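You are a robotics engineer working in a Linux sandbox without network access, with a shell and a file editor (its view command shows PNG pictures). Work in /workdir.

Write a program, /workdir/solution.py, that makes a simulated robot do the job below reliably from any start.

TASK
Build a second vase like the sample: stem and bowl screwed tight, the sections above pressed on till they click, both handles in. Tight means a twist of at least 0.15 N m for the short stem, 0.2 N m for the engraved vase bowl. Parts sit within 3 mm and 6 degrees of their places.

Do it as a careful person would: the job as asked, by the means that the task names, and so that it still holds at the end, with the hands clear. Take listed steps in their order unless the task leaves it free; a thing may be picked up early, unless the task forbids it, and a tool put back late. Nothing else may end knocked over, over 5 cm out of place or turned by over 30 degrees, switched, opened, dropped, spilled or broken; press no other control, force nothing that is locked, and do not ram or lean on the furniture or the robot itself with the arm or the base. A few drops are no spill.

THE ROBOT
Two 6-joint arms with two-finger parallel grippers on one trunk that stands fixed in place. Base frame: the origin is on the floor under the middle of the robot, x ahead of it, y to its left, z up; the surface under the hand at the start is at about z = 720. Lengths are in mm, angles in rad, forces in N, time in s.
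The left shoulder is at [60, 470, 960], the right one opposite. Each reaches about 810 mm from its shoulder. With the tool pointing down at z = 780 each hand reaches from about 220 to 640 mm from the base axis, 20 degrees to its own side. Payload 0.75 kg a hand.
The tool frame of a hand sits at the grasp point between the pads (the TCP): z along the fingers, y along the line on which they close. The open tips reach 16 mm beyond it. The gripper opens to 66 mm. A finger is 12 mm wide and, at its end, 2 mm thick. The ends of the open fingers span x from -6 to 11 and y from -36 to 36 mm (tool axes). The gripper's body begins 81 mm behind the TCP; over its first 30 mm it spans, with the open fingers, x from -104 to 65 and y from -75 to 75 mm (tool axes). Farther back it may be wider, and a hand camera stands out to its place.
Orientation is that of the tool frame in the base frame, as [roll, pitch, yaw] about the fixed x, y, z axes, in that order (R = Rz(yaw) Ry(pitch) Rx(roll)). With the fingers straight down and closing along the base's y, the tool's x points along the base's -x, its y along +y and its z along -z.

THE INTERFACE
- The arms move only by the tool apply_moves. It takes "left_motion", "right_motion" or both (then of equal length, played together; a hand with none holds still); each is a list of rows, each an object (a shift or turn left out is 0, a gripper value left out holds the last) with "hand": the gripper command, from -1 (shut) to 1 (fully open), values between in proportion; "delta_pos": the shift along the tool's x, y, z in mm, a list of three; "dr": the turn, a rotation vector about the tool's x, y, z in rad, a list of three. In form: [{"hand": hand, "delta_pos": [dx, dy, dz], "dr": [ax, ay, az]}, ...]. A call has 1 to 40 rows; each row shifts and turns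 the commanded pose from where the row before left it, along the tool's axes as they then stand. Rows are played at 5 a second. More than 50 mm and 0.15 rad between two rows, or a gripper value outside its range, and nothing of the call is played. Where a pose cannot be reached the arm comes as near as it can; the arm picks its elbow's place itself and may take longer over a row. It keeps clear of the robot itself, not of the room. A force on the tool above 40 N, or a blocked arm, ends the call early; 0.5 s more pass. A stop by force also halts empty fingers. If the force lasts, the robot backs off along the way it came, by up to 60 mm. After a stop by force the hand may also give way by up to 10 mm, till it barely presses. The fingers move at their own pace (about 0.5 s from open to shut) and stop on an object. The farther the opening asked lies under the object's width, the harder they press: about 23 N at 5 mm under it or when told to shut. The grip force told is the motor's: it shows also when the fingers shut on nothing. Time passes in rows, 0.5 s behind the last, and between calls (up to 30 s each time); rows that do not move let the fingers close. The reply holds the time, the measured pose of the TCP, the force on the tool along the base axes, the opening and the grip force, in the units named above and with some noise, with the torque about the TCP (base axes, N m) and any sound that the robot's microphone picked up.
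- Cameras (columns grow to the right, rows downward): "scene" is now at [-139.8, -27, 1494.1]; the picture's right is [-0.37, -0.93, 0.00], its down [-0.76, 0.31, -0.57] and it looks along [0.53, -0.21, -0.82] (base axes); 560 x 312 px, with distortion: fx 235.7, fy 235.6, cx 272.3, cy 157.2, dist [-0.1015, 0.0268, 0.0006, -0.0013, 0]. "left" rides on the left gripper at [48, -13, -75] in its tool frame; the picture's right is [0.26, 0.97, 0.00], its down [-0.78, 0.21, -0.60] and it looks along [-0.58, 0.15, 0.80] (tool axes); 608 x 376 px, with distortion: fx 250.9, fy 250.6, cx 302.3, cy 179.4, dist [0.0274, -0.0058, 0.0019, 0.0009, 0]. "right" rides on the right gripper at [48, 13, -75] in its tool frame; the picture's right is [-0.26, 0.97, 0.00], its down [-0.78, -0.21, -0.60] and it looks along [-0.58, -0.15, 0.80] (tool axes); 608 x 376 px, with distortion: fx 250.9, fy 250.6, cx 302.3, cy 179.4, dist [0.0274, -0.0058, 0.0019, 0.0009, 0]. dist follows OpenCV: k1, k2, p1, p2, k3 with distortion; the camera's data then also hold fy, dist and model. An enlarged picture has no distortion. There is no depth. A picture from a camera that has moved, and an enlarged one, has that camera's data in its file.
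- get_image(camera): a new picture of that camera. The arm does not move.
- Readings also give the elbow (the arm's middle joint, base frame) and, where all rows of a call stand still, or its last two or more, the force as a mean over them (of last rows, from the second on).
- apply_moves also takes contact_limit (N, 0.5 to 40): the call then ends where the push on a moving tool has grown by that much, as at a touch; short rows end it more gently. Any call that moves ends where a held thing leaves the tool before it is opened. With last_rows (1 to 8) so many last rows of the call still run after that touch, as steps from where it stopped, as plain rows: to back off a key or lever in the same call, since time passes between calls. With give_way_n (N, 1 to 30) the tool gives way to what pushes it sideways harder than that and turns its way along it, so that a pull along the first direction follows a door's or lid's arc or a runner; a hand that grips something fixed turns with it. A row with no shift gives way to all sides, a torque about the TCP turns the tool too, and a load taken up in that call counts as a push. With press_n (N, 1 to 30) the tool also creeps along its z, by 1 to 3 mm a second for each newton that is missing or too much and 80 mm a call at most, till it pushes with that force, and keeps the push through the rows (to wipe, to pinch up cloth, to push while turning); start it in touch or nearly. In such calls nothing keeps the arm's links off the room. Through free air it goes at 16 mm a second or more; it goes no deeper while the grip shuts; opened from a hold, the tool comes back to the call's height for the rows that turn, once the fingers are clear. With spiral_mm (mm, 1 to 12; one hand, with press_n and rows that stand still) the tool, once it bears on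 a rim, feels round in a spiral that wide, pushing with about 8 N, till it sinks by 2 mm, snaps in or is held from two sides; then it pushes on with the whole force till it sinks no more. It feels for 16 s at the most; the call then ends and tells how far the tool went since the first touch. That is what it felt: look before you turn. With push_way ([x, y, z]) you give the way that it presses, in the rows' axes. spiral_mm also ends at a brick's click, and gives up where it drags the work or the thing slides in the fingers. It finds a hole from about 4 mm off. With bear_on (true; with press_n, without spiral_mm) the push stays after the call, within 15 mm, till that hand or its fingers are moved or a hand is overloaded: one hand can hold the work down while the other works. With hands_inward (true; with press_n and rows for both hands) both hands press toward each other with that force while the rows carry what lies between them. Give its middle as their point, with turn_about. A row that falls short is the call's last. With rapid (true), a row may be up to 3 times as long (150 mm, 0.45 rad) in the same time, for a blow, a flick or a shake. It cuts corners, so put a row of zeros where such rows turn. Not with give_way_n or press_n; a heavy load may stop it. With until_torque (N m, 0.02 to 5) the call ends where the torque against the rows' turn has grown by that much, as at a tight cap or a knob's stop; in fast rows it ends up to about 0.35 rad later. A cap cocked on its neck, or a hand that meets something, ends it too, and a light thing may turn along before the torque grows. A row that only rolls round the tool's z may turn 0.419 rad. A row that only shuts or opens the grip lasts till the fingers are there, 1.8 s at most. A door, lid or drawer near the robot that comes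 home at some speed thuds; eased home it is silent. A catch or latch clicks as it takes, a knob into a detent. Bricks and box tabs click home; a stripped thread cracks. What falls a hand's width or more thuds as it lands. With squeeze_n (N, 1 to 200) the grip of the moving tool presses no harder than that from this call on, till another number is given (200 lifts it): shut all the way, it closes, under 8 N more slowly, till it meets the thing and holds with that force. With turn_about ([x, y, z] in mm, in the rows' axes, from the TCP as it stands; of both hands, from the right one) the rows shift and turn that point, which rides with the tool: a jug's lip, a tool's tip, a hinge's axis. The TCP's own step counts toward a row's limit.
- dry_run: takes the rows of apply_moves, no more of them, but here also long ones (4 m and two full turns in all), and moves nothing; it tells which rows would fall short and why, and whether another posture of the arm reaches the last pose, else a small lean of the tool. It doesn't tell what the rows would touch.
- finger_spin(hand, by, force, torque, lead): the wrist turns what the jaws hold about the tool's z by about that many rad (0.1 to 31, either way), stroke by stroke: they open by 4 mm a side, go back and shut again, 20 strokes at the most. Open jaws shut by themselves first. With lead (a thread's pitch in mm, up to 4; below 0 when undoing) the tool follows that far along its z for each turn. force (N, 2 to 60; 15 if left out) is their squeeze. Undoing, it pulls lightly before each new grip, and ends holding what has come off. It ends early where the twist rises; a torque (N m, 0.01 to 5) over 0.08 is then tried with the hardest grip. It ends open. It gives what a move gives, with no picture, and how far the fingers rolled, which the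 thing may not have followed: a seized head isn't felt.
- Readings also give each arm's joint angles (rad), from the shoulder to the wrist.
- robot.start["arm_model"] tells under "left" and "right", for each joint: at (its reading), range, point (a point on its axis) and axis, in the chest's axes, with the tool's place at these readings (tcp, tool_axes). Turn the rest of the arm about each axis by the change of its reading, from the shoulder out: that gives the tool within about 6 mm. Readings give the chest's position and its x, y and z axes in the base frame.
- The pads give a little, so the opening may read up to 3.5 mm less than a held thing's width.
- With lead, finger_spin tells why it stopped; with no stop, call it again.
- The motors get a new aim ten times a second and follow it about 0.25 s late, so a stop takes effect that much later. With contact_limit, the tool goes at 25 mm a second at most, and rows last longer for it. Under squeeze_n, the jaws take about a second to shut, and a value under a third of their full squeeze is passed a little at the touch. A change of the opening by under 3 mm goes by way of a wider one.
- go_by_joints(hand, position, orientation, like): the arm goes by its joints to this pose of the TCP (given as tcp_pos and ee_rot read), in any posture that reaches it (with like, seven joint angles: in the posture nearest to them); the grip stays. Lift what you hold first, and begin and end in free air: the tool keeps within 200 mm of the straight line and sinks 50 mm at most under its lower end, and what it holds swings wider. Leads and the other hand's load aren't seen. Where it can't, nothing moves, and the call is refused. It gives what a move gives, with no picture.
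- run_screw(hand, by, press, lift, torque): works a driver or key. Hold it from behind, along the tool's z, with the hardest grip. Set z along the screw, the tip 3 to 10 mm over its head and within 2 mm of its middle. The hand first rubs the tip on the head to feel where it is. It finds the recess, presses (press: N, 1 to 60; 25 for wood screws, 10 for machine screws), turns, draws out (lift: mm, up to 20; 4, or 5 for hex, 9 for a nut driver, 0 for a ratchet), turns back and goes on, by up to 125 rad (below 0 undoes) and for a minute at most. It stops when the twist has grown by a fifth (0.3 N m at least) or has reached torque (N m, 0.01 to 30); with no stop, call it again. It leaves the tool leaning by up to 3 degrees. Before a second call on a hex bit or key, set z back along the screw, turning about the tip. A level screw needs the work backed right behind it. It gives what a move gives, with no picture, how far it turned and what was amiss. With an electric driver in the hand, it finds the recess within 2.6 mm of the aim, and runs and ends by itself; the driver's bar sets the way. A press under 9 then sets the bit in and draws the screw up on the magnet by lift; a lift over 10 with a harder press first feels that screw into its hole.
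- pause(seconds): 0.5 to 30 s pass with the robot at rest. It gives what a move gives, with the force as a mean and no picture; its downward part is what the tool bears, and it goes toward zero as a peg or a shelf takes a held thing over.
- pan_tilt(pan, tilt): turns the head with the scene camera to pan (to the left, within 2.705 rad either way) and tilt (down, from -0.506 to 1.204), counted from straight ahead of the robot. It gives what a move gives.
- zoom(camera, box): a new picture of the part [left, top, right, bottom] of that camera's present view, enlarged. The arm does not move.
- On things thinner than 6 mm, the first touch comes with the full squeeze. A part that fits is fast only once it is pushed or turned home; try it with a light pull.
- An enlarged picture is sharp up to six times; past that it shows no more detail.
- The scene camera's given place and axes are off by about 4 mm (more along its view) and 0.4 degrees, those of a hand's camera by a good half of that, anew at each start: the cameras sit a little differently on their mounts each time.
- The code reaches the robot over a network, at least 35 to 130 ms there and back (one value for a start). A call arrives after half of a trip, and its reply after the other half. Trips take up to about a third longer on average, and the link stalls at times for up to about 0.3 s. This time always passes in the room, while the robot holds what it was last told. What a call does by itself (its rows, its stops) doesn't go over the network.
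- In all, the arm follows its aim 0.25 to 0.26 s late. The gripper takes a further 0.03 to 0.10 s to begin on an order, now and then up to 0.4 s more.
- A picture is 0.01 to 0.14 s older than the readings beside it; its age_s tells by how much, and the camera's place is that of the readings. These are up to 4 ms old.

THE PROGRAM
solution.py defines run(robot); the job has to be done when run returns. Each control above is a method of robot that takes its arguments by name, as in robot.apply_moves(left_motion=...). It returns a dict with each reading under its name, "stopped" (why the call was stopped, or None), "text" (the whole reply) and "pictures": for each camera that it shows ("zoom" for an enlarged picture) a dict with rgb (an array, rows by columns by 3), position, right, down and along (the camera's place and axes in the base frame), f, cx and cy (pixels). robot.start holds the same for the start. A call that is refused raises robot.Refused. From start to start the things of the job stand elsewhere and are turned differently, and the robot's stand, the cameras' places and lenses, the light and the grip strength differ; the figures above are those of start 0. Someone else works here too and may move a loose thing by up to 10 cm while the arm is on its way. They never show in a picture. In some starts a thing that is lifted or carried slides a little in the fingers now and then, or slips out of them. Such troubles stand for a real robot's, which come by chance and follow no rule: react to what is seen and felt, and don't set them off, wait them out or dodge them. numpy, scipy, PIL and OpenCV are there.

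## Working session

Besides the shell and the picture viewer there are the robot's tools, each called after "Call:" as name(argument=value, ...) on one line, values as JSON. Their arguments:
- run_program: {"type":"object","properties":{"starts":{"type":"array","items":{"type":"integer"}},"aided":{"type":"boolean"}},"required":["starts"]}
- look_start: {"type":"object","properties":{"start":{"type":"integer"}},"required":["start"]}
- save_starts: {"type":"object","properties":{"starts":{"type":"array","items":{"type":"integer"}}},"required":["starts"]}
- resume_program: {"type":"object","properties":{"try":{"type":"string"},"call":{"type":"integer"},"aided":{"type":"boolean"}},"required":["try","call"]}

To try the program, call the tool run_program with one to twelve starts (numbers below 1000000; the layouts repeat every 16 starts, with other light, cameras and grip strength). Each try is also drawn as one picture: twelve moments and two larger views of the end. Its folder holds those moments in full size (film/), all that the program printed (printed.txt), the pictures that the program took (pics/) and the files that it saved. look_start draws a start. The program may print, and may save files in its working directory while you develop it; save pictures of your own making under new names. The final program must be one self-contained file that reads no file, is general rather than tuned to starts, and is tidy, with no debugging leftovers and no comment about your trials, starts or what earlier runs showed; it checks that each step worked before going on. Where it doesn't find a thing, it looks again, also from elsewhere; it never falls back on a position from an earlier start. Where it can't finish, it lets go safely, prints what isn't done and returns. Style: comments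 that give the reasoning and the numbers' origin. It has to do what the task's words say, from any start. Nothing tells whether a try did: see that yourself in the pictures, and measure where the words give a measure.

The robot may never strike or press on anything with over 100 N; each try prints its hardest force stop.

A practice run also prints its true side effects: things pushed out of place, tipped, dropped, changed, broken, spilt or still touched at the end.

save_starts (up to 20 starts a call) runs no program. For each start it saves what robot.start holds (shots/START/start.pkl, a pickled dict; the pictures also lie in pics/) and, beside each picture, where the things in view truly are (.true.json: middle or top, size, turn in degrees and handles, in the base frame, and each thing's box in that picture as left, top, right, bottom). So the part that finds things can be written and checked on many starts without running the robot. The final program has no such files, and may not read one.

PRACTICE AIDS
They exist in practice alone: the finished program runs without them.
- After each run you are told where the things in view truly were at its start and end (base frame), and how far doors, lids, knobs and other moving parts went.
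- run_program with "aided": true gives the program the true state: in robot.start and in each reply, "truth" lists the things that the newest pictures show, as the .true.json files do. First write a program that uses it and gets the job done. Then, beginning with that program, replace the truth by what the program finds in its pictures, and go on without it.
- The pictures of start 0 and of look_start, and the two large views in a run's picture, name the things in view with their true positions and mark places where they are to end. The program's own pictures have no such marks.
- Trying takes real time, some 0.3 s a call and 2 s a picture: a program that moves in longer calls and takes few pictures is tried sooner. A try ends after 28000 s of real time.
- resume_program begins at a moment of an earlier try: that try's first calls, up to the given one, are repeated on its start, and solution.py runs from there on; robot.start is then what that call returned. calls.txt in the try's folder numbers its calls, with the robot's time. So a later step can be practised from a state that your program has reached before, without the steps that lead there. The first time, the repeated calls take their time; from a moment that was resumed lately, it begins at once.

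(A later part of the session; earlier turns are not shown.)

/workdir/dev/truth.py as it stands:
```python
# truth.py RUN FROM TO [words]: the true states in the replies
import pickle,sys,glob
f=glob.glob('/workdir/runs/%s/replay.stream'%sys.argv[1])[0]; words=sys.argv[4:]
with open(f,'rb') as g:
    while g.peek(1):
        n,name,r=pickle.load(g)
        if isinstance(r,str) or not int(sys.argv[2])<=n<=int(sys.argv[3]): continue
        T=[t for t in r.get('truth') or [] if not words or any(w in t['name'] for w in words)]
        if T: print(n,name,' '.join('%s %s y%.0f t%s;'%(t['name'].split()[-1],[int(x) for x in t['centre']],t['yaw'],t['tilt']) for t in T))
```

```bash
cd /workdir; python3 dev/truth.py 032_start0 441 700 band collar | awk '{k=$3 $4 $5 $6 $7 $8 $9 $10 $11 $12} k!=p{print} {p=k}' | cut -c1-150 | head -20; grep -n -E "joint|examine|seek found \[\(" runs/032_start0/log.txt | cut -c1-220; awk '$1>=110 && $1<=230' runs/032_start0/log.txt | grep -v confirm | cut -c1-200
```

```text
441 apply_moves band [489, -6, 762] y80 t55; collar [543, 6, 730] y76 t0;
442 apply_moves band [521, -27, 738] y54 t14; collar [544, 7, 730] y76 t0;
672 apply_moves band [521, -27, 738] y54 t15; collar [544, 7, 730] y77 t0;
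673 apply_moves band [520, -27, 751] y55 t15; collar [544, 7, 730] y77 t0;
675 apply_moves band [492, 80, 899] y173 t93; collar [544, 7, 730] y77 t0;
676 apply_moves band [488, 113, 952] y161 t106; collar [544, 7, 730] y77 t0;
678 apply_moves band [488, 114, 953] y161 t106; collar [544, 7, 730] y77 t0;
681 apply_moves band [487, 114, 953] y161 t106; collar [544, 7, 730] y77 t0;
683 zoom band [487, 115, 953] y161 t106; collar [544, 7, 730] y77 t0;
687 apply_moves band [487, 115, 952] y161 t106; collar [544, 7, 730] y77 t0;
688 apply_moves band [488, 114, 952] y161 t106; collar [544, 7, 730] y77 t0;
691 apply_moves band [488, 113, 951] y161 t106; collar [544, 7, 730] y77 t0;
694 apply_moves band [392, 117, 868] y20 t170; collar [544, 7, 730] y77 t0;
695 apply_moves band [391, 117, 868] y18 t170; collar [544, 7, 730] y77 t0;
696 apply_moves band [391, 117, 869] y18 t170; collar [544, 7, 730] y77 t0;
697 apply_moves band [390, 117, 869] y18 t170; collar [544, 7, 730] y77 t0;
699 apply_moves band [391, 117, 860] y19 t164; collar [544, 7, 730] y77 t0;
64: 126  294    seek found [('stem', [461.0, -83.0, 734.0], 'tilt 97')] missing []
65: 126  294   examine stem {'centre': [458.0, -81.0, 733.0], 'yaw': -120.0, 'tilt': 98}
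66: 133  324    joint 3 views 0.81@98 0.59@82 0.32@94 0.28@76 0.16@1 0.15@93 0.14@100
67: 133  324    seek found [('stem', [460.0, -83.0, 735.0], 'tilt 98')] missing []
226: 495 1128    seek found [('band', [521.0, -26.0, 731.0], 'tilt 172')] missing []
227: 495 1128   examine band {'centre': [521.0, -27.0, 738.0], 'yaw': 54.0, 'tilt': 14}
228: 499 1144    joint 2 views 0.31@178 0.16@1 0.15@178 0.14@90 0.13@95 0.09@92 0.08@90
244: 511 1173    seek found [('band', [524.0, -31.0, 731.0], 'tilt 169')] missing []
245: 511 1173   examine band {'centre': [521.0, -27.0, 738.0], 'yaw': 54.0, 'tilt': 14}
246: 519 1203    joint 3 views 0.21@173 0.15@2 0.13@94 0.13@1 0.09@93 0.08@87 0.08@90
263: 535 1251    seek found [('band', [516.0, -36.0, 744.0], 'tilt 92')] missing []
264: 535 1251   examine band {'centre': [521.0, -27.0, 738.0], 'yaw': 54.0, 'tilt': 14}
265: 541 1270    joint 3 views 0.21@178 0.19@1 0.09@89 0.05@90 0.05@88 0.04@91 0.04@93
282: 557 1325    seek found [('band', [511.0, -43.0, 750.0], 'tilt 80')] missing []
283: 557 1325   examine band {'centre': [521.0, -27.0, 738.0], 'yaw': 54.0, 'tilt': 14}
284: 562 1339    joint 2 views 0.26@175 0.26@2 0.14@87 0.09@95 0.08@96 0.07@89 0.06@86
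313: 613 1515    seek found [('band', [524.0, -26.0, 730.0], 'tilt 171')] missing []
314: 613 1515   examine band {'centre': [521.0, -27.0, 738.0], 'yaw': 54.0, 'tilt': 14}
315: 620 1539    joint 3 views 0.29@178 0.25@2 0.17@0 0.08@90 0.07@93 0.07@91 0.06@91
328: 628 1554    seek found [('band', [515.0, -27.0, 748.0], 'tilt 103')] missing []
329: 628 1554   examine band {'centre': [521.0, -27.0, 738.0], 'yaw': 54.0, 'tilt': 14}
330: 634 1578    joint 3 views 0.31@178 0.27@1 0.08@90 0.08@90 0.07@90 0.07@93 0.07@91
334: 640 1605    seek found [('band', [519.0, -21.0, 750.0], 'tilt 97')] missing []
335: 640 1605   examine band {'centre': [521.0, -27.0, 738.0], 'yaw': 54.0, 'tilt': 14}
336: 648 1640    joint 3 views 0.28@178 0.19@1 0.08@85 0.07@91 0.07@88 0.07@90 0.06@87
349: 656 1655    seek found [('band', [515.0, -27.0, 748.0], 'tilt 103')] missing []
350: 656 1655   examine band {'centre': [521.0, -27.0, 738.0], 'yaw': 54.0, 'tilt': 14}
351: 661 1676    joint 2 views 0.36@175 0.35@2 0.31@175 0.15@99 0.14@87 0.07@89 0.06@90
352: 661 1676    seek found [('band', [524.0, -28.0, 734.0], 'tilt 175')] missing []
 112  265       lower 36.8 [-1.23 -0.43  0.24] F [-2.6 -3.   1.6]
 113  267       close gap 26.6 of 26.7 hold [12.26 -1.   23.56]
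 114  269       skim 57 load height 16 max 29 end 29
 115  277  DROP stem [453. -71. 757.] [ 0.66 -0.56  0.5 ]
 117  281  TROUBLE dropped on purpose _dropping < add < logged
 117  281  RECOVER
 126  294    seek found [('stem', [461.0, -83.0, 734.0], 'tilt 97')] missing []
 126  294   examine stem {'centre': [458.0, -81.0, 733.0], 'yaw': -120.0, 'tilt': 98}
 133  324    joint 3 views 0.81@98 0.59@82 0.32@94 0.28@76 0.16@1 0.15@93 0.14@100
 133  324    seek found [('stem', [460.0, -83.0, 735.0], 'tilt 98')] missing []
 133  324   take stem right lean -1.44 cost 1.2
 143  350       settle 8 calls [-0.11  0.09 -0.98] [-0.1  0.1 -0.1] elbow 1.04
 147  356       lower 41.0 [-2.58 -2.   -1.1 ] F [-3.3 -3.6  0.9]
 148  357       close gap 27.3 of 26.7 hold [-10.33  -2.62   9.53]
 149  359   hand_over stem from right
 150  359       regard 0.85 [0.06 3.43 0.87] [ 0.4  2.5 -3.2]
 150  359    meeting cost 1.2 [315.75  43.15 896.72] [-0.67  0.6  -0.44]
 150  359       skim 56 load height 32 max 164 end 164
 153  369       regard 0.89 [-0.04  0.1  -0.06] [ 0.1 -0.1 -0.1]
 156  379       track 0.85 [ 1.1  -1.88  0.15] [-1.9 -0.9 -0.1]
 157  379       disagree [ 1.1  -1.88  0.14] [-1.9 -0.9 -0.1] change [ 1.1  -1.88  0.14] last 0.85 [200. 153.]
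 159  384       track 0.87 [-0.49  0.57  0.38] [1.  0.1 0.1]
 160  384       disagree [ 0.5  -1.18  0.71] [-0.9 -0.9 -0. ] change [-0.59  0.67  0.56] last 0.86 [254. 199.]
 162  388       track 0.85 [ 0.15 -0.11  0.02] [0.4 0.2 0. ]
 163  388       disagree [ 0.49 -1.11  0.99] [-0.6 -0.6 -0.1] change [-0.    0.06  0.29] last 0.87 [315. 257.]
 165  392       close gap 26.5 of 26.7 hold [ 6.13  0.24 26.12]
 170  406       regard 0.91 [ 0.23  0.05 -0.33] [ 0.6 -0.3 -0. ]
 170  406       skim 64 load height 165 max 165 end 64
 173  423    watch right True moved far 238 slope 0.42
 174  423       regard 0.95 [0.06 0.04 0.05] [-0.   0.2 -0.1]
 177  425     observe first vase 401:0.88 top 210:0.84 fing 0.82 part 338:0.91 slid [-0.2  0.1  0.4] vase [-1.  -0.5  2.6] cam [-0.1 -1.1  1.2] rel [1.58 0.97] z 53.3 tilt 0.2
 190  445       settle 13 calls [-0.39 -0.32 -0.34] [ 0.1 -0.1  0.2] elbow 1.61
 192  445     observe  vase 347:0.89 top 192:0.86 fing 0.85 part 319:0.89 slid [ 0. -0. -0.] vase [-0.1 -0.1 -0.2] cam [-0.3 -1.4  1.1] rel [0.52 0.48] z 45.9 tilt 0.2
 199  456       settle 7 calls [-0.37  0.4  -1.79] [0.  0.1 0.2] elbow 1.60
 201  456     observe  vase 357:0.88 top 198:0.83 fing 0.87 part 328:0.89 slid [-0.  0. -0.] vase [ 0.1  0.2 -0.1] cam [-0.2 -1.1  0.8] rel [ 0.3 -0.6] z 47.2 tilt 0.2
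 205  462       lower 11.8 [ 0.68 -1.49  7.3 ] F [-1.2  1.1  6.8]
 205  462  TROUBLE something is in the way of the left hand lower < lower < insert < _dropping < add < logged
 205  462  RECOVER
 206  463       skim 15 load height 67 max 67 end 66
 209  480    watch right True moved far 241 slope 0.43
 210  480       regard 0.92 [ 1.75  0.12 -0.75] [-0.8  6.5  0.2]
 213  482     observe first vase 395:0.88 top 211:0.89 fing 0.85 part 354:0.86 slid [-0.3 -0.1  0.5] vase [ 0.   0.1 -0.1] cam [-2.1 -0.7  0.3] rel [ 0.6  -0.81] z 55.7 tilt 0.3
 216  487       settle 3 calls [-0.33 -0.39 -0.93] [-0.1 -0.1  0.1] elbow 1.69
 218  487     observe  vase 351:0.91 top 199:0.91 fing 0.80 part 333:0.86 slid [ 0. -0. -0.] vase [-0.1 -0.3  0.1] cam [-2.4 -0.9  0.4] rel [0.36 0.7 ] z 46.2 tilt 0.1
 222  493       settle 4 calls [ 0.34  0.05 -1.43] [-0.   0.   0.1] elbow 1.69
 224  493     observe  vase 356:0.90 top 200:0.89 fing 0.82 part 335:0.87 slid [0. 0. 0.] vase [ 0.   0.1 -0.2] cam [-2.9 -0.7  0.3] rel [-0.37 -0.13] z 46.9 tilt 0.1
```

```bash
cd /workdir; wc -l src/*.py; ls dev | head -100; ls runs | tail -15
```

```text
    97 src/a_geom.py
   218 src/b_shapes.py
    97 src/c_parts.py
   391 src/d_vision.py
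   525 src/e_arm.py
   348 src/f_cell.py
   251 src/g_plan.py
   554 src/h_job.py
  2481 total
_all.py
_exp.py
_state.py
base.py
build.sh
drops.py
dry.py
ed.py
fitprof.py
kin.py
layouts.py
lib.py
mont.py
off.py
old
pfit.py
pic.py
profiles.py
rect.py
replay.py
resume.sh
show.py
src_old
src_v029
src_v031
src_v032
src_v032a
surv.py
t19.py
t20.py
t21.py
t22.py
t23.py
t24.py
t25.py
t26.py
t27.py
t28.py
t29.py
t30.py
t31.py
t32.py
t33.py
t34.py
t35.py
t36.py
t37.py
truth.py
wrap.py
031_start6
031_start7
031_start8
032_start0
032_start12
032_start3
032_start33
032_start36
032_start38
032_start39
032_start41
032_start42
032_start45
032_start46
032_start8
```

```bash
cd /workdir; cat src/e_arm.py
```

```text
# ---------------------------------------------------------------- arms

JOINTS = [0, 1, 3, 4, 5, 6]     # the third of the seven readings is no joint
OPEN = 66.0
FULL = 200      # the squeeze that stands for no limit
# A joint comes to rest at its command + SAG - PLAY after rising and at + SAG + PLAY after
# falling (rad; friction and gravity, measured with steps in free air). Every move refines both.
SAG = 0.001 * vec(0, 18, 9, -0.5, 0.5, 0)
PLAY = 0.001 * vec(5.5, 12.5, 7.5, 2.5, 2.5, 5.5)
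SCATTER = 0.001 * vec(1.3, 1.5, 2.2, 2.5, 3.5, 3.0)     # of that rest, from move to move
STIFFNESS = 1000 * vec(43, 265, 227, 10, 37, 10.4)     # N mm per rad that a joint is held off its command
# Balls (centre in the tool frame, radius) that cover the hand: rail, housing, camera, wrist.
HAND_BALLS = np.array([(0, y, -106, 33) for y in (-52, -18, 18, 52)] + [
    (-78, 0, -108, 35), (-42, 0, -122, 25), (51, 0, -79, 25), (0, 0, -152, 35), (0, 0, -200, 42)], float)
# The same for one finger, with y counted outward from its pad.
FINGER_BALLS = np.array([(3.5, 1, 11, 7), (2, 4, -1, 10), (-6, 9, -14, 10), (8, 9, -14, 10), (-9, 13, -30, 13), (9, 13, -30, 13),
                         (-9, 17, -54, 18), (17, 17, -52, 18)], float)
PAD, TIP = 3.5, 16.0            # the middle of the pads (tool x) and their tips (tool z)
SWEEP = vec(550, 550, 450, 200, 200, 110)       # how far each joint moves the hand, in mm per rad


class Trouble(Exception):
    """A step that went wrong."""


class Chain:
    """The kinematics of one arm, from the robot's own model."""

    def __init__(self, start, hand):
        model = start['arm_model'][hand]
        chest = frame(start['chest position'], Rotation.from_matrix(np.transpose(start['chest axes'])).as_matrix())
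        self.at, self.range = np.array(model['at'])[JOINTS], np.array(model['range'])[JOINTS]
        self.points = apply(chest, np.array(model['point'])[JOINTS])
        self.axes = unit(np.array(model['axis'])[JOINTS] @ chest[:3, :3].T)
        self.tool = chest @ frame(model['tcp'], Rotation.from_matrix(np.transpose(model['tool_axes'])).as_matrix())
        self.shoulder = self.points[1]
        self.upper, self.fore = norm(self.points[2] - self.points[1]), norm(self.points[4] - self.points[2])
        self.wrist = norm(self.tool[:3, 3] - self.points[4])

    def links(self, q):
        """The tool's pose and each joint's point and axis, for one posture or a stack of them."""
        q = np.asarray(q)
        turns = Rotation.from_rotvec(((q - self.at)[..., None] * self.axes).reshape(-1, 3)).as_matrix().reshape(*q.shape, 3, 3)
        R, t = np.broadcast_to(np.eye(3), q.shape[:-1] + (3, 3)), np.zeros(q.shape[:-1] + (3,))
        points, axes = np.empty(q.shape + (3,)), np.empty(q.shape + (3,))
        for i in range(6):
            points[..., i, :], axes[..., i, :] = R @ self.points[i] + t, R @ self.axes[i]
            R = R @ turns[..., i, :, :]
            t = points[..., i, :] - R @ self.points[i]
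        T = np.zeros(q.shape[:-1] + (4, 4))
        T[..., :3, :3], T[..., :3, 3], T[..., 3, 3] = R, t, 1
        return T @ self.tool, points, axes

    def pose(self, q):
        return self.links(q)[0]

    def jacobian(self, q, point=None):
        T, points, axes = self.links(q)
        arms = (T[..., None, :3, 3] if point is None else point) - points
        return T, np.swapaxes(np.concatenate([np.cross(axes, arms), axes], -1), -1, -2)

    def solve(self, poses, guesses):
        """The postures for a stack of poses, by Newton's method; NaN where it fails."""
        q, scale = np.array(guesses, float), vec(1, 1, 1, 200, 200, 200)
        busy = np.flatnonzero(np.isfinite(q).all(1))
        for _ in range(16):
            if len(busy) == 0:
                break
            now, J = self.jacobian(q[busy])
            error, J = difference(poses[busy], now) * scale, J * scale[:, None]
            step = np.linalg.solve(J.swapaxes(1, 2) @ J + 1e-3 * np.eye(6), J.swapaxes(1, 2) @ error[..., None])[..., 0]
            q[busy] += step * 0.5 / np.maximum(np.abs(step).max(1, keepdims=True), 0.5)
            busy = busy[np.abs(error).max(1) > 0.1]
        q[busy] = np.nan
        return q

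    def guess(self, poses):
        """Elbow-up postures near a stack of poses; NaN beyond the arm's length."""
        wrist = poses[:, :3, 3] - self.wrist * poses[:, :3, 2] - self.shoulder
        stretch = np.linalg.norm(wrist, axis=1) / (self.upper + self.fore)
        half = np.arccos(np.minimum(stretch, 1))
        slope = np.arctan2(np.hypot(wrist[:, 0], wrist[:, 1]), wrist[:, 2])
        crank = 0.197       # the elbow sits 60 mm ahead of the 300 mm upper arm
        q = np.c_[heading(wrist), slope - half - crank, 2 * half + crank, np.zeros((len(poses), 3))]
        hand = self.axes[0][2] * vec(1, 0, 0, 1, 0, 1) + vec(0, 1, 1, 0, 1, 0)      # the left arm is the right one's mirror image
        q[:, 3:] = Rotation.from_matrix(self.pose(q * hand)[:, :3, :3].swapaxes(1, 2) @ poses[:, :3, :3]).as_euler('ZYZ')
        return np.where(stretch[:, None] < 0.997, q * hand, np.nan)


def distance(balls, posts):
    """From each ball (centre, radius) to the nearest of the posts (x, y, radius, top); below 0 inside."""
    posts = np.reshape(posts, (-1, 4))
    side = np.hypot(balls[..., 0:1] - posts[:, 0], balls[..., 1:2] - posts[:, 1]) - posts[:, 2]
    above = balls[..., 2:3] - posts[:, 3]
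    return np.where((side > 0) & (above > 0), np.hypot(side, above), np.maximum(side, above)).min(-1) - balls[..., 3]


def between_balls(first, second):
    """The least distance between two sets of balls, or between two stacks of sets."""
    first, second = first[..., :, None, :], second[..., None, :, :]
    return (np.linalg.norm(first[..., :3] - second[..., :3], axis=-1) - first[..., 3] - second[..., 3]).min((-1, -2))


def hand_balls(gap):
    return np.vstack([(FINGER_BALLS + [0, gap / 2, 0, 0]) * [1, side, 1, 1] for side in (1, -1)] + [HAND_BALLS])


def paced(path, step):
    """Postures along a path (its start left out) that are about `step` mm apart, and closer at both ends."""
    run = np.r_[0, np.cumsum(np.abs(np.diff(path, axis=0)) @ SWEEP)]
    part = np.linspace(0, 1, int(0.7 * run[-1] / step) + 4)[1:]
    eased = run[-1] * (0.5 * part + 0.5 * np.sin(part * math.pi / 2) ** 2)
    return np.transpose([np.interp(eased, run, joint) for joint in np.transpose(path)])


class Arm:
    """One arm: its calibration, and moves that allow for its soft, sticky joints."""

    def __init__(self, cell, hand):
        self.cell, self.hand = cell, hand
        start = cell.robot.start
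        self.chain = Chain(start, hand)
        self.offsets, self.base = np.zeros(6), np.zeros(3)      # true = read + offsets, then shifted by base
        self.sightings = []
        self.friction = np.c_[SAG, PLAY]
        self.doubt = np.array([np.diag([sag, 0.2 * play]) ** 2 for sag, play in zip(0.001 + 0.25 * np.abs(SAG), PLAY)])
        self.held, self.hold, self.width = None, None, 0.0      # the Thing in the fingers, its pose in the tool frame, the gap
        self.way = None                                         # in which the big joints last went while settling
        self.take(start)
        self.aim, self.command = self.q.copy(), self.chain.pose(self.q)
        self.mount = self.first_mount = inverse(self.command) @ View(start['pictures'][hand]).pose

    def take(self, reply):
        def value(name):
            return reply[f'{self.hand}_{name}']
        read = frame(value('tcp_pos'), Rotation.from_euler('xyz', value('ee_rot')).as_matrix())
        # Joints are read in steps of 0.1 degree, the TCP to 0.1 mm: together they tell more than either.
        q = np.array(value('joint angles'))[JOINTS]
        T, J = self.chain.jacobian(q)
        weight = vec(0.15, 0.15, 0.15, 0.002, 0.002, 0.002) ** -2.0
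        self.q = q + np.linalg.solve(J.T @ (J * weight[:, None]) + np.eye(6) / 0.0006 ** 2, J.T @ (weight * difference(read, T)))
        self.gap, self.shut, self.torque = value('finger_gap'), value('grasp_force') > 3, np.array(value('ft_torque'))
        if self.held is not None:
            self.held.pose = self.tool @ self.hold

    # -- where the tool truly is

    def tool_at(self, q):
        return frame(self.base) @ self.chain.pose(np.asarray(q) + self.offsets)

    @property
    def tool(self):
        return self.tool_at(self.q)

    def postures(self, poses, near=None, loosely=False):
        """The joint readings that put the tool truly at the poses; NaN if out of reach or near a singular posture.

        Plans keep a reserve, which the corrections on the spot (loosely) may use up.
        """
        stack = frame(-self.base) @ np.reshape(poses, (-1, 4, 4))
        q = self.chain.solve(stack, self.chain.guess(stack) if near is None else [near + self.offsets] * len(stack)) - self.offsets
        reserve, sideways = (0.04, 3.1) if loosely else (0.14, 1.6)
        low = np.maximum(self.chain.range[:, 0], [-3.1, -3.1, 0.22 + reserve, -sideways, 0.16, -3.1]) + reserve
        high = np.minimum(self.chain.range[:, 1], [3.1, 3.1, 2.7, sideways, 3.1, 3.1]) - reserve
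        return np.where(((q > low) & (q < high)).all(1, keepdims=True), q, np.nan).reshape(*np.shape(poses)[:-2], 6)

    def reach(self, poses, near=None):
        """The postures for poses that the arm is about to take."""
        q = self.postures(poses, near, loosely=True)
        if np.isnan(q).any():
            raise Trouble(f'the {self.hand} arm cannot reach its place')
        return q

    def learn(self):
        """Fits joint offsets, base and mount to the sightings: (posture, the hand camera's true pose, its covariance)."""
        prior = np.diag(vec(0.02, 0.02, 0.03, 0.06, 0.06, 0.08, 6, 6, 4, 0.5, 0.5, 0.4, 0.003, 0.003, 0.003) ** -2.0)
        x = np.r_[self.offsets, self.base, difference(self.mount, self.first_mount)]
        for _ in range(4):
            normal, right = prior.copy(), -prior @ x
            for q, seen, cov in self.sightings:
                tool = self.chain.pose(q + x[:6])
                expected = tool @ twist(x[9:], self.first_mount[:3, 3]) @ self.first_mount
                J = np.c_[self.chain.jacobian(q + x[:6], expected[:3, 3])[1], np.eye(6)[:, :3], np.kron(np.eye(2), tool[:3, :3])]
                error = difference(seen, shifted(expected, x[6:9]))
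                weight = np.linalg.inv(2 * cov + spread(0.7, 0.002))
                weight /= max(1.0, error @ weight @ error / 20) if len(self.sightings) > 2 else 1.0
                normal += J.T @ weight @ J
                right += J.T @ weight @ error
            x = x + np.linalg.solve(normal, right)
        self.offsets, self.base = x[:6], x[6:9]
        self.mount = twist(x[9:], self.first_mount[:3, 3]) @ self.first_mount

    # -- keeping clear

    def cover(self, gap=None):
        """Balls in the tool frame that cover the fingers, the hand and what it holds."""
        load = [] if self.held is None else [placed(shape.balls, self.hold @ place) for shape, place in self.held.pieces]
        return np.vstack([hand_balls(self.gap if gap is None else gap), *load])

    def balls(self, q, gap=None):
        """The same in the base frame (..., n, centre and radius), with those of the forearm."""
        T, points, _ = self.chain.links(np.asarray(q) + self.offsets)
        part = vec(0.2, 0.36, 0.55, 0.78, 1.0)[:, None]
        centres = points[..., 4:5, :] * (1 - part) + points[..., 2:3, :] * part
        forearm = np.concatenate([centres, np.broadcast_to(vec(52, 50, 35, 35, 50)[:, None], centres.shape[:-1] + (1,))], -1)
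        return np.concatenate([placed(self.cover(gap), T), forearm], -2) + [*self.base, 0]

    def room(self, q, posts, gap=None, low=False):
        """The least distance to the posts and to the cell's floor; if `low`, only the hand's body keeps off the table."""
        balls = self.balls(q, gap)
        bottoms, first = balls[..., 2] - balls[..., 3], 2 * len(FINGER_BALLS)
        height = bottoms[..., first:first + len(HAND_BALLS)] - TABLE - 6 if low else bottoms - self.cell.floor
        return np.minimum(distance(balls, posts).min(-1), height.min(-1))

    def apart(self, q, others):
        """The least distance to the other arm in its postures, less 15 mm for the doubt in both."""
        return between_balls(self.balls(q), self.other.balls(others, OPEN).reshape(-1, 4)) - 15

    def clearance(self, q, posts):
        return np.minimum(self.room(q, posts), self.apart(q, self.other.q))

    @property
    def other(self):
        return self.cell.arms['left' if self.hand == 'right' else 'right']

    def between(self, a, b, step=12.0):
        """Postures from a (left out) to b, straight in the joints and about `step` mm apart."""
        sweep = np.abs(b - a) @ SWEEP
        count = int(0.7 * sweep / step) + 1
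        return a + (b - a) * (np.arange(1, count + 1) / count)[:, None]

    def route(self, goal, posts):
        """Postures that lead to the goal, well clear of everything; None if there is no way."""
        ends = self.clearance(np.array([self.q, goal]), posts)

        def free(a, b, margin):
            path = self.between(a, b, 20.0)
            # Near its two ends a route may be as close to things as those ends are.
            away = [np.abs(path - end) @ SWEEP for end in (self.q, goal)]
            need = np.minimum(margin, np.minimum(ends[0] - 2 + 0.12 * away[0], ends[1] - 2 + 0.12 * away[1]))
            return (self.clearance(path, posts) > need).all()

        random = np.random.default_rng(0)
        for margin in (35.0, 22.0):
            if free(self.q, goal, margin):
                return [goal]
            vias = []
            for _ in range(260):
                # Vias lie round the direct way, mostly raised or drawn in toward the shoulder.
                via = self.q + (goal - self.q) * np.clip(random.uniform(-0.3, 1.3) + random.normal(0, 0.3, 6), 0, 1)
                via += random.uniform(0, 1) * (vec(0, -0.5, 0.3, 0, 0.1, 0) + random.normal(0, 1, 6) * vec(0.2, 0.3, 0.4, 0, 0.3, 0.3))
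                if (via > self.chain.range[:, 0] + 0.1).all() and (via < self.chain.range[:, 1] - 0.1).all() \
                        and via[4] > 0.3 and 0.4 < via[2] < 2.6 and self.tool_at(via)[2, 2] < -0.6:
                    vias.append(via)
            vias.sort(key=lambda v: norm(v - self.q) + norm(v - goal))
            first, last = [], []
            for via in vias:
                if self.clearance(via, posts) < margin:
                    continue
                leaves, arrives = free(self.q, via, margin), free(via, goal, margin)
                if leaves and arrives:
                    return [via, goal]
                if leaves or arrives:
                    (first if leaves else last).append(via)
            for a, b in sorted(((a, b) for a in first[:14] for b in last[:14]), key=lambda pair: norm(pair[0] - pair[1])):
                if free(a, b, margin):
                    return [a, b, goal]
        return None

    def skim(self, goal, posts):
        """Postures that carry the load to the goal low over the table, as one carries what may slip; None if there are none."""
        poses = self.tool_at(np.vstack([self.q, self.between(self.q, goal, 8.0)]))      # they give the hand's turn
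        (start, end), posts = poses[[0, -1], :3, 3], np.array(posts)
        part, ends = np.linspace(0, 1, len(poses))[:, None], distance(self.balls([self.q, goal]), posts).min(-1)
        choices = []
        for bulge in (0, 40, -40, 80, -80):
            line = start + (end - start) * part + bulge * unit(np.cross(UP, end - start)) * np.sin(math.pi * part)
            if bulge and not self.cell.among_kit(line[len(line) // 2]):
                continue
            poses[:, :3, 3] = line
            balls, run = placed(self.cover(), poses), np.r_[0, np.cumsum(np.linalg.norm(np.diff(line[:, :2], axis=0), axis=1))]
            margin = np.clip(np.minimum(ends[0] + 0.3 * run, ends[1] + 0.3 * (run[-1] - run)) - 1, 2, 16)
            # Each ball passes over the posts that it comes near, and keeps off the table as it does at the ends.
            side = np.maximum(np.hypot(balls[..., 0:1] - posts[:, 0], balls[..., 1:2] - posts[:, 1]) - posts[:, 2], 0)
            over = (balls[..., 3:] + margin[:, None, None]) ** 2 - side ** 2
            needed = np.where(over > 0, posts[:, 3] + np.sqrt(np.abs(over)), 0).max(-1)
            needed = np.maximum(needed, np.minimum(balls[[0, -1], :, 2].min(0), TABLE + 40 + balls[0, :, 3]))
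            heights = line[:, 2] + (needed - balls[..., 2]).max(1)
            heights[[0, -1]] = np.maximum(heights[[0, -1]], line[[0, -1], 2])
            poses[:, 2, 3] = (heights - 1.5 * np.abs(run[:, None] - run)).max(1)        # no steeper than 3 in 2
            path = np.vstack([self.q, self.postures(poses, loosely=True), goal])
            steps = np.abs(np.diff(path, axis=0))
            if (steps[:, 3:] < 0.5).all() and (distance(self.balls(path[1:-1]), posts).min(-1) > margin - 2).all() \
                    and self.apart(path, self.other.q).min() > min(self.apart([self.q, goal], self.other.q).min() - 5, 15):
                choices.append((steps @ SWEEP @ (self.tool_at(path[1:])[:, 2, 3] - TABLE), path))
        return min(choices, key=lambda choice: choice[0])[1] if choices else None

    # -- moving

    def play(self, poses, opening=None, **options):
        """Plays commanded poses as rows. The robot rounds rows to 0.1 mm and 0.01 degree, so they are rounded here."""
        rows = []
        for k, T in enumerate(poses):
            D = inverse(self.command) @ T
            shift, turn = D[:3, 3].round(1), np.radians(np.degrees(rotvec(D[:3, :3])).round(2))
            self.command = self.command @ frame(shift, rot(turn))
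            rows.append({'delta_pos': shift.tolist(), 'dr': turn.tolist()})
            if (len(poses) - 1 - k) % 4 == 0:
                aim = self.chain.solve(self.command[None], [self.aim])[0]
                self.aim = np.where(np.isnan(aim), self.aim, aim)
        if opening is not None:
            rows[0]['hand'] = float(np.clip(2 * opening / OPEN - 1, -1, 1))
        for i in range(0, len(rows), 40):
            reply = self.cell.call('apply_moves', **{self.hand + '_motion': rows[i:i + 40]}, **options)
            lost = self.held is not None and (self.gap < 0.6 * self.width or 'left the tool' in reply['text'])
            if lost:
                self.cell.miss(self.held)
                self.held = None
            if reply['stopped'] or 'short by' in reply['text']:
                self.resync()
                raise Trouble(f"the {self.hand} arm stopped: {reply['stopped'] or 'out of reach'}")
            if lost:
                raise Trouble(f'the {self.hand} hand lost its load')

    def shift(self, by, step=2.0):
        """Shifts the tool without turning the command: such rows scatter by 0.3 mm, rows that turn by 1 mm."""
        joints = np.linalg.solve(self.chain.jacobian(self.q + self.offsets)[1], np.r_[by, 0, 0, 0])
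        by, count = self.chain.jacobian(self.q)[1][:3] @ joints, int(norm(by) / step) + 1
        self.play([shifted(self.command, by * k / count) for k in range(1, count + 1)])

    def send(self, aims, **options):
        """Plays commanded postures, split where a row would be too long."""
        poses, self.way = [self.command], None
        for before, aim in zip([self.aim] + list(aims), aims):
            D = inverse(poses[-1]) @ self.chain.pose(aim)
            count = int(max(norm(D[:3, 3]) / 42, norm(rotvec(D[:3, :3])) / 0.135)) + 1
            poses += list(self.chain.pose(before + (aim - before) * (np.arange(1, count + 1) / count)[:, None]))
        self.play(poses[1:], **options)

    def follow(self, path, **options):
        """Takes the joints along a path of readings; each command leads its joint by the friction."""
        path = np.vstack([self.q, path])
        sag, play = self.friction.T
        slack, aims, run = np.clip(self.q - self.aim, sag - play, sag + play), [], np.zeros(6)
        for before, q in zip(path, path[1:]):
            way = np.sign(q - before) * (np.abs(q - before) > 1e-4)
            run = np.where(way * run < 0, 0, run) + way * np.abs(q - before)
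            wanted = np.where(way != 0, sag - way * play, slack)
            if np.abs(wanted - slack).max() > 0.008:    # take up the play first, so that all joints start together
                aims.append(before - wanted)
            slack = wanted
            aims.append(q - slack)
        self.send(aims + aims[-1:], **options)
        self.note_friction(run, norm((path[-1] - path[0])[1:3]))

    def note_friction(self, run, distance):
        """A Kalman step for sag and play of each joint that has just run one way."""
        self.doubt[:, 0, 0] += (0.6 * SAG * distance) ** 2 + 0.0004 ** 2
        for joint in np.flatnonzero(np.abs(run) > 0.005):
            row, doubt = vec(1, -np.sign(run[joint])), self.doubt[joint]
            gain = doubt @ row / (row @ doubt @ row + SCATTER[joint] ** 2)
            surprise = self.q[joint] - self.aim[joint] - row @ self.friction[joint]
            self.friction[joint] += gain * np.clip(surprise, -0.012, 0.012)
            self.doubt[joint] -= np.outer(gain, row @ doubt)

    def resync(self):
        """Sets the command anew where the arm stands: no reading tells it after a call that ended early."""
        T = self.chain.pose(self.q - self.friction[:, 0])
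        position, angles = T[:3, 3].round(1), Rotation.from_matrix(T[:3, :3]).as_euler('xyz').round(3)
        self.command = frame(position, Rotation.from_euler('xyz', angles).as_matrix())
        self.aim, self.way = self.q - self.friction[:, 0], None
        with contextlib.suppress(self.cell.robot.Refused):
            self.cell.call('go_by_joints', hand=self.hand, position=position.tolist(), orientation=angles.tolist(),
                           like=np.insert(self.q, 2, 0).tolist())

    def travel(self, goal, posts, **options):
        """Goes round the posts to a posture. False if there is no way."""
        loaded = self.held is not None
        path = self.skim(goal, posts) if loaded and not self.cell.missing else None
        if path is not None:
            self.follow(paced(path, 18), **options)
            return True
        if loaded and self.room(self.q, posts) < 0:
            self.rise(30)
        route = self.route(goal, posts)
        if route is not None:
            self.follow(np.vstack([paced(leg, 22 if loaded else 34) for leg in zip([self.q] + route, route)]), **options)
        return route is not None

    def line(self, T, step):
        """Poses that lead straight to the pose T, about `step` mm apart."""
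        start = self.tool
        way = difference(T, start)
        count = int(max(norm(way[:3]), 150 * norm(way[3:])) / step) + 1
        return [twist(way * k / count, start[:3, 3]) @ start for k in range(1, count + 1)]

    def glide(self, T, step=8.0):
        self.follow(self.reach(self.line(T, step), self.q))

    def retreat(self, by, step=8.0):
        """Shifts the tool away from something, as far as the arm reaches."""
        path = self.postures(self.line(shifted(self.tool, by), step), self.q, loosely=True)
        path = list(itertools.takewhile(lambda q: np.isfinite(q[0]), path))
        if path:
            self.follow(path)

    def rise(self, by, step=8.0):
        self.retreat(UP * by, step)

    def back_off(self, by=55):
        self.retreat(-by * self.tool[:3, 2])

    def settle(self, T, point=(0, 0, 0), within=0.6):
        """Brings a point of the tool (tool frame) over its place at the pose T, ready to go on straight down.

        The joints come in slowly from the side on which they will go on, so that no play is left to take up.
        Returns how far beside its place the point is.
        """
        q, goal = self.reach(T, self.q), apply(T, point)
        J = self.chain.jacobian(q + self.offsets)[1]
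        joints = np.linalg.inv(J)[:3, :3]       # of the three big joints, per mm of shift
        way = np.sign(joints @ -UP) * [0, 1, 1] + [1, 0, 0]
        for size in (1.0, 1.5, 2.1, 2.1, None):     # a longer run-up leaves more room to steer
            if self.way is not None and self.creep(goal, point, within, joints) or size is None:
                return norm((goal - apply(self.tool, point))[:2])
            lead = way * vec(0.005, 0.007 * size, 0.014 * size)
            lead -= joints @ UP * max(5 * size + np.linalg.solve(joints, lead)[2], 0)       # it ends 5 mm high at least
            lead = np.r_[lead, np.linalg.solve(J[3:, 3:], -J[3:, :3] @ lead)]
            self.follow([q - (1 + k / 5 / size) * lead for k in range(5, -1, -1)])
            self.way = way.copy()

    def creep(self, goal, point, within, joints):
        """Takes the point to the goal in small steps, give or take 2 mm of height. False if the arm has to back up.

        Each step slips by about 0.5 mm more or less than told. Shoulder and elbow only go on the way they came,
        which costs height; the first joint may turn back through its play.
        """
        for _ in range(10):
            error = goal - apply(self.tool, point)
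            if error[2] > 1.2:
                return False
            if norm(error[:2]) < within and error[2] > -2.5:
                return True
            part = 0.8 if norm(error) < 4 else 0.55
            aside = part * error * [1, 1, 0]
            sink = max(*(-(joints @ aside) / (joints @ -UP))[1:], -part * error[2] - 1.2 * (part == 0.8))
            if sink + error[2] > 1.2 or norm(aside) > 6:
                return False
            turn = (joints @ aside)[0]
            if turn * self.way[0] < -0.0005:
                self.way[0] *= -1
                aside += np.linalg.solve(joints, vec(self.way[0] * 1.7 * self.friction[0, 1], 0, 0))
            self.shift(aside - UP * sink, 1.0)
        return False

    def lower(self, by, stride, steer=0.0):
        """Shifts straight down from a settled pose, `stride` mm to a call, and checks that nothing is in the way.

        steer: the slope with which it may make up for a sideways drift.
        """
        start, told = self.tool[:3, 3], 0.0
        rest = 0.4 * self.chain.jacobian(self.q)[1][:3, 0] * (self.q - self.aim)[0]     # eased, the first joint won't slip on
        for _ in range(int(by / stride) + 4):
            gone = start - self.tool[:3, 3]
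            step, aside = min(stride, 0.9 * (by - gone[2])), 0.8 * gone * [1, 1, 0]
            if step < 0.55:
                return
            self.shift(unit(aside) * min(norm(aside), steer * step) - UP * step + rest * (told == 0), max(stride / 4, 1.0))
            told += step
            sunk = start[2] - self.tool[2, 3]       # it lags by up to 3 mm in free air; each mm more takes about 2 N
            if told - sunk > 3.5 + 0.08 * told:
                if by - sunk > 2:
                    raise Trouble(f'something is in the way of the {self.hand} hand')
                return

    def touch_down(self):
        """Shifts down till the hand lags 3 mm behind, which takes about 6 N: its load stands."""
        start = self.tool[2, 3]
        for k in range(1, 8):
            self.shift(-UP * 2.5)
            if 2.5 * k - (start - self.tool[2, 3]) > 3:
                return
        raise Trouble(f'the {self.hand} hand does not meet the table')

    def close_on(self, thing, width, squeeze=FULL):
        """Shuts the fingers on a thing and checks that they stopped at its width."""
        self.play([self.command] * (4 if squeeze == FULL else 9), 0, squeeze_n=squeeze)
        if not 0.6 * width < self.gap < width + 4.5:
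            raise Trouble(f'the fingers stopped at {self.gap:.0f} mm instead of {width:.0f}')
        self.held, self.width = thing, self.gap
        self.carry(thing.pose)

    def carry(self, pose):
        """Notes the pose at which the load is now."""
        self.held.pose, self.hold = pose, inverse(self.tool) @ pose

    @property
    def askew(self):
        """Whether the load is held so far from its top that it cannot be stood on the table."""
        return self.hold[2, 2] > -0.45

    def let_go(self, opening):
        self.held = None
        self.play([self.command] * 4, min(opening, OPEN))

    def press(self, force, rows=2):
        """Presses down with what the hand holds, by commanding the soft joints beyond where they stand.

        Friction swallows about 5 N of the force.
        """
        J = self.chain.jacobian(self.q + self.offsets, self.held.place - self.base)[1]
        aim = self.q - self.friction[:, 0] - J[2] * force / STIFFNESS
        self.send([self.aim + (aim - self.aim) * min(k / rows, 1) for k in range(1, rows + 2)])

    def roll(self, angle):
        count = int(abs(angle) / 0.4) + 1
        self.play([self.command @ frame(R=rot([0, 0, angle * k / count])) for k in range(1, count + 1)])

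    def orbit(self, angle, sink=0.0):
        """Turns the hand about the line between the middles of its pads, while it sinks by so many mm."""
        count = int(abs(angle) / 0.14) + 1
        self.play([shifted(self.command @ twist(vec(0, 0, 0, 0, 0, angle * k / count), vec(PAD, 0, 0)), -UP * sink * k / count)
                   for k in range(1, count + 1)])
```

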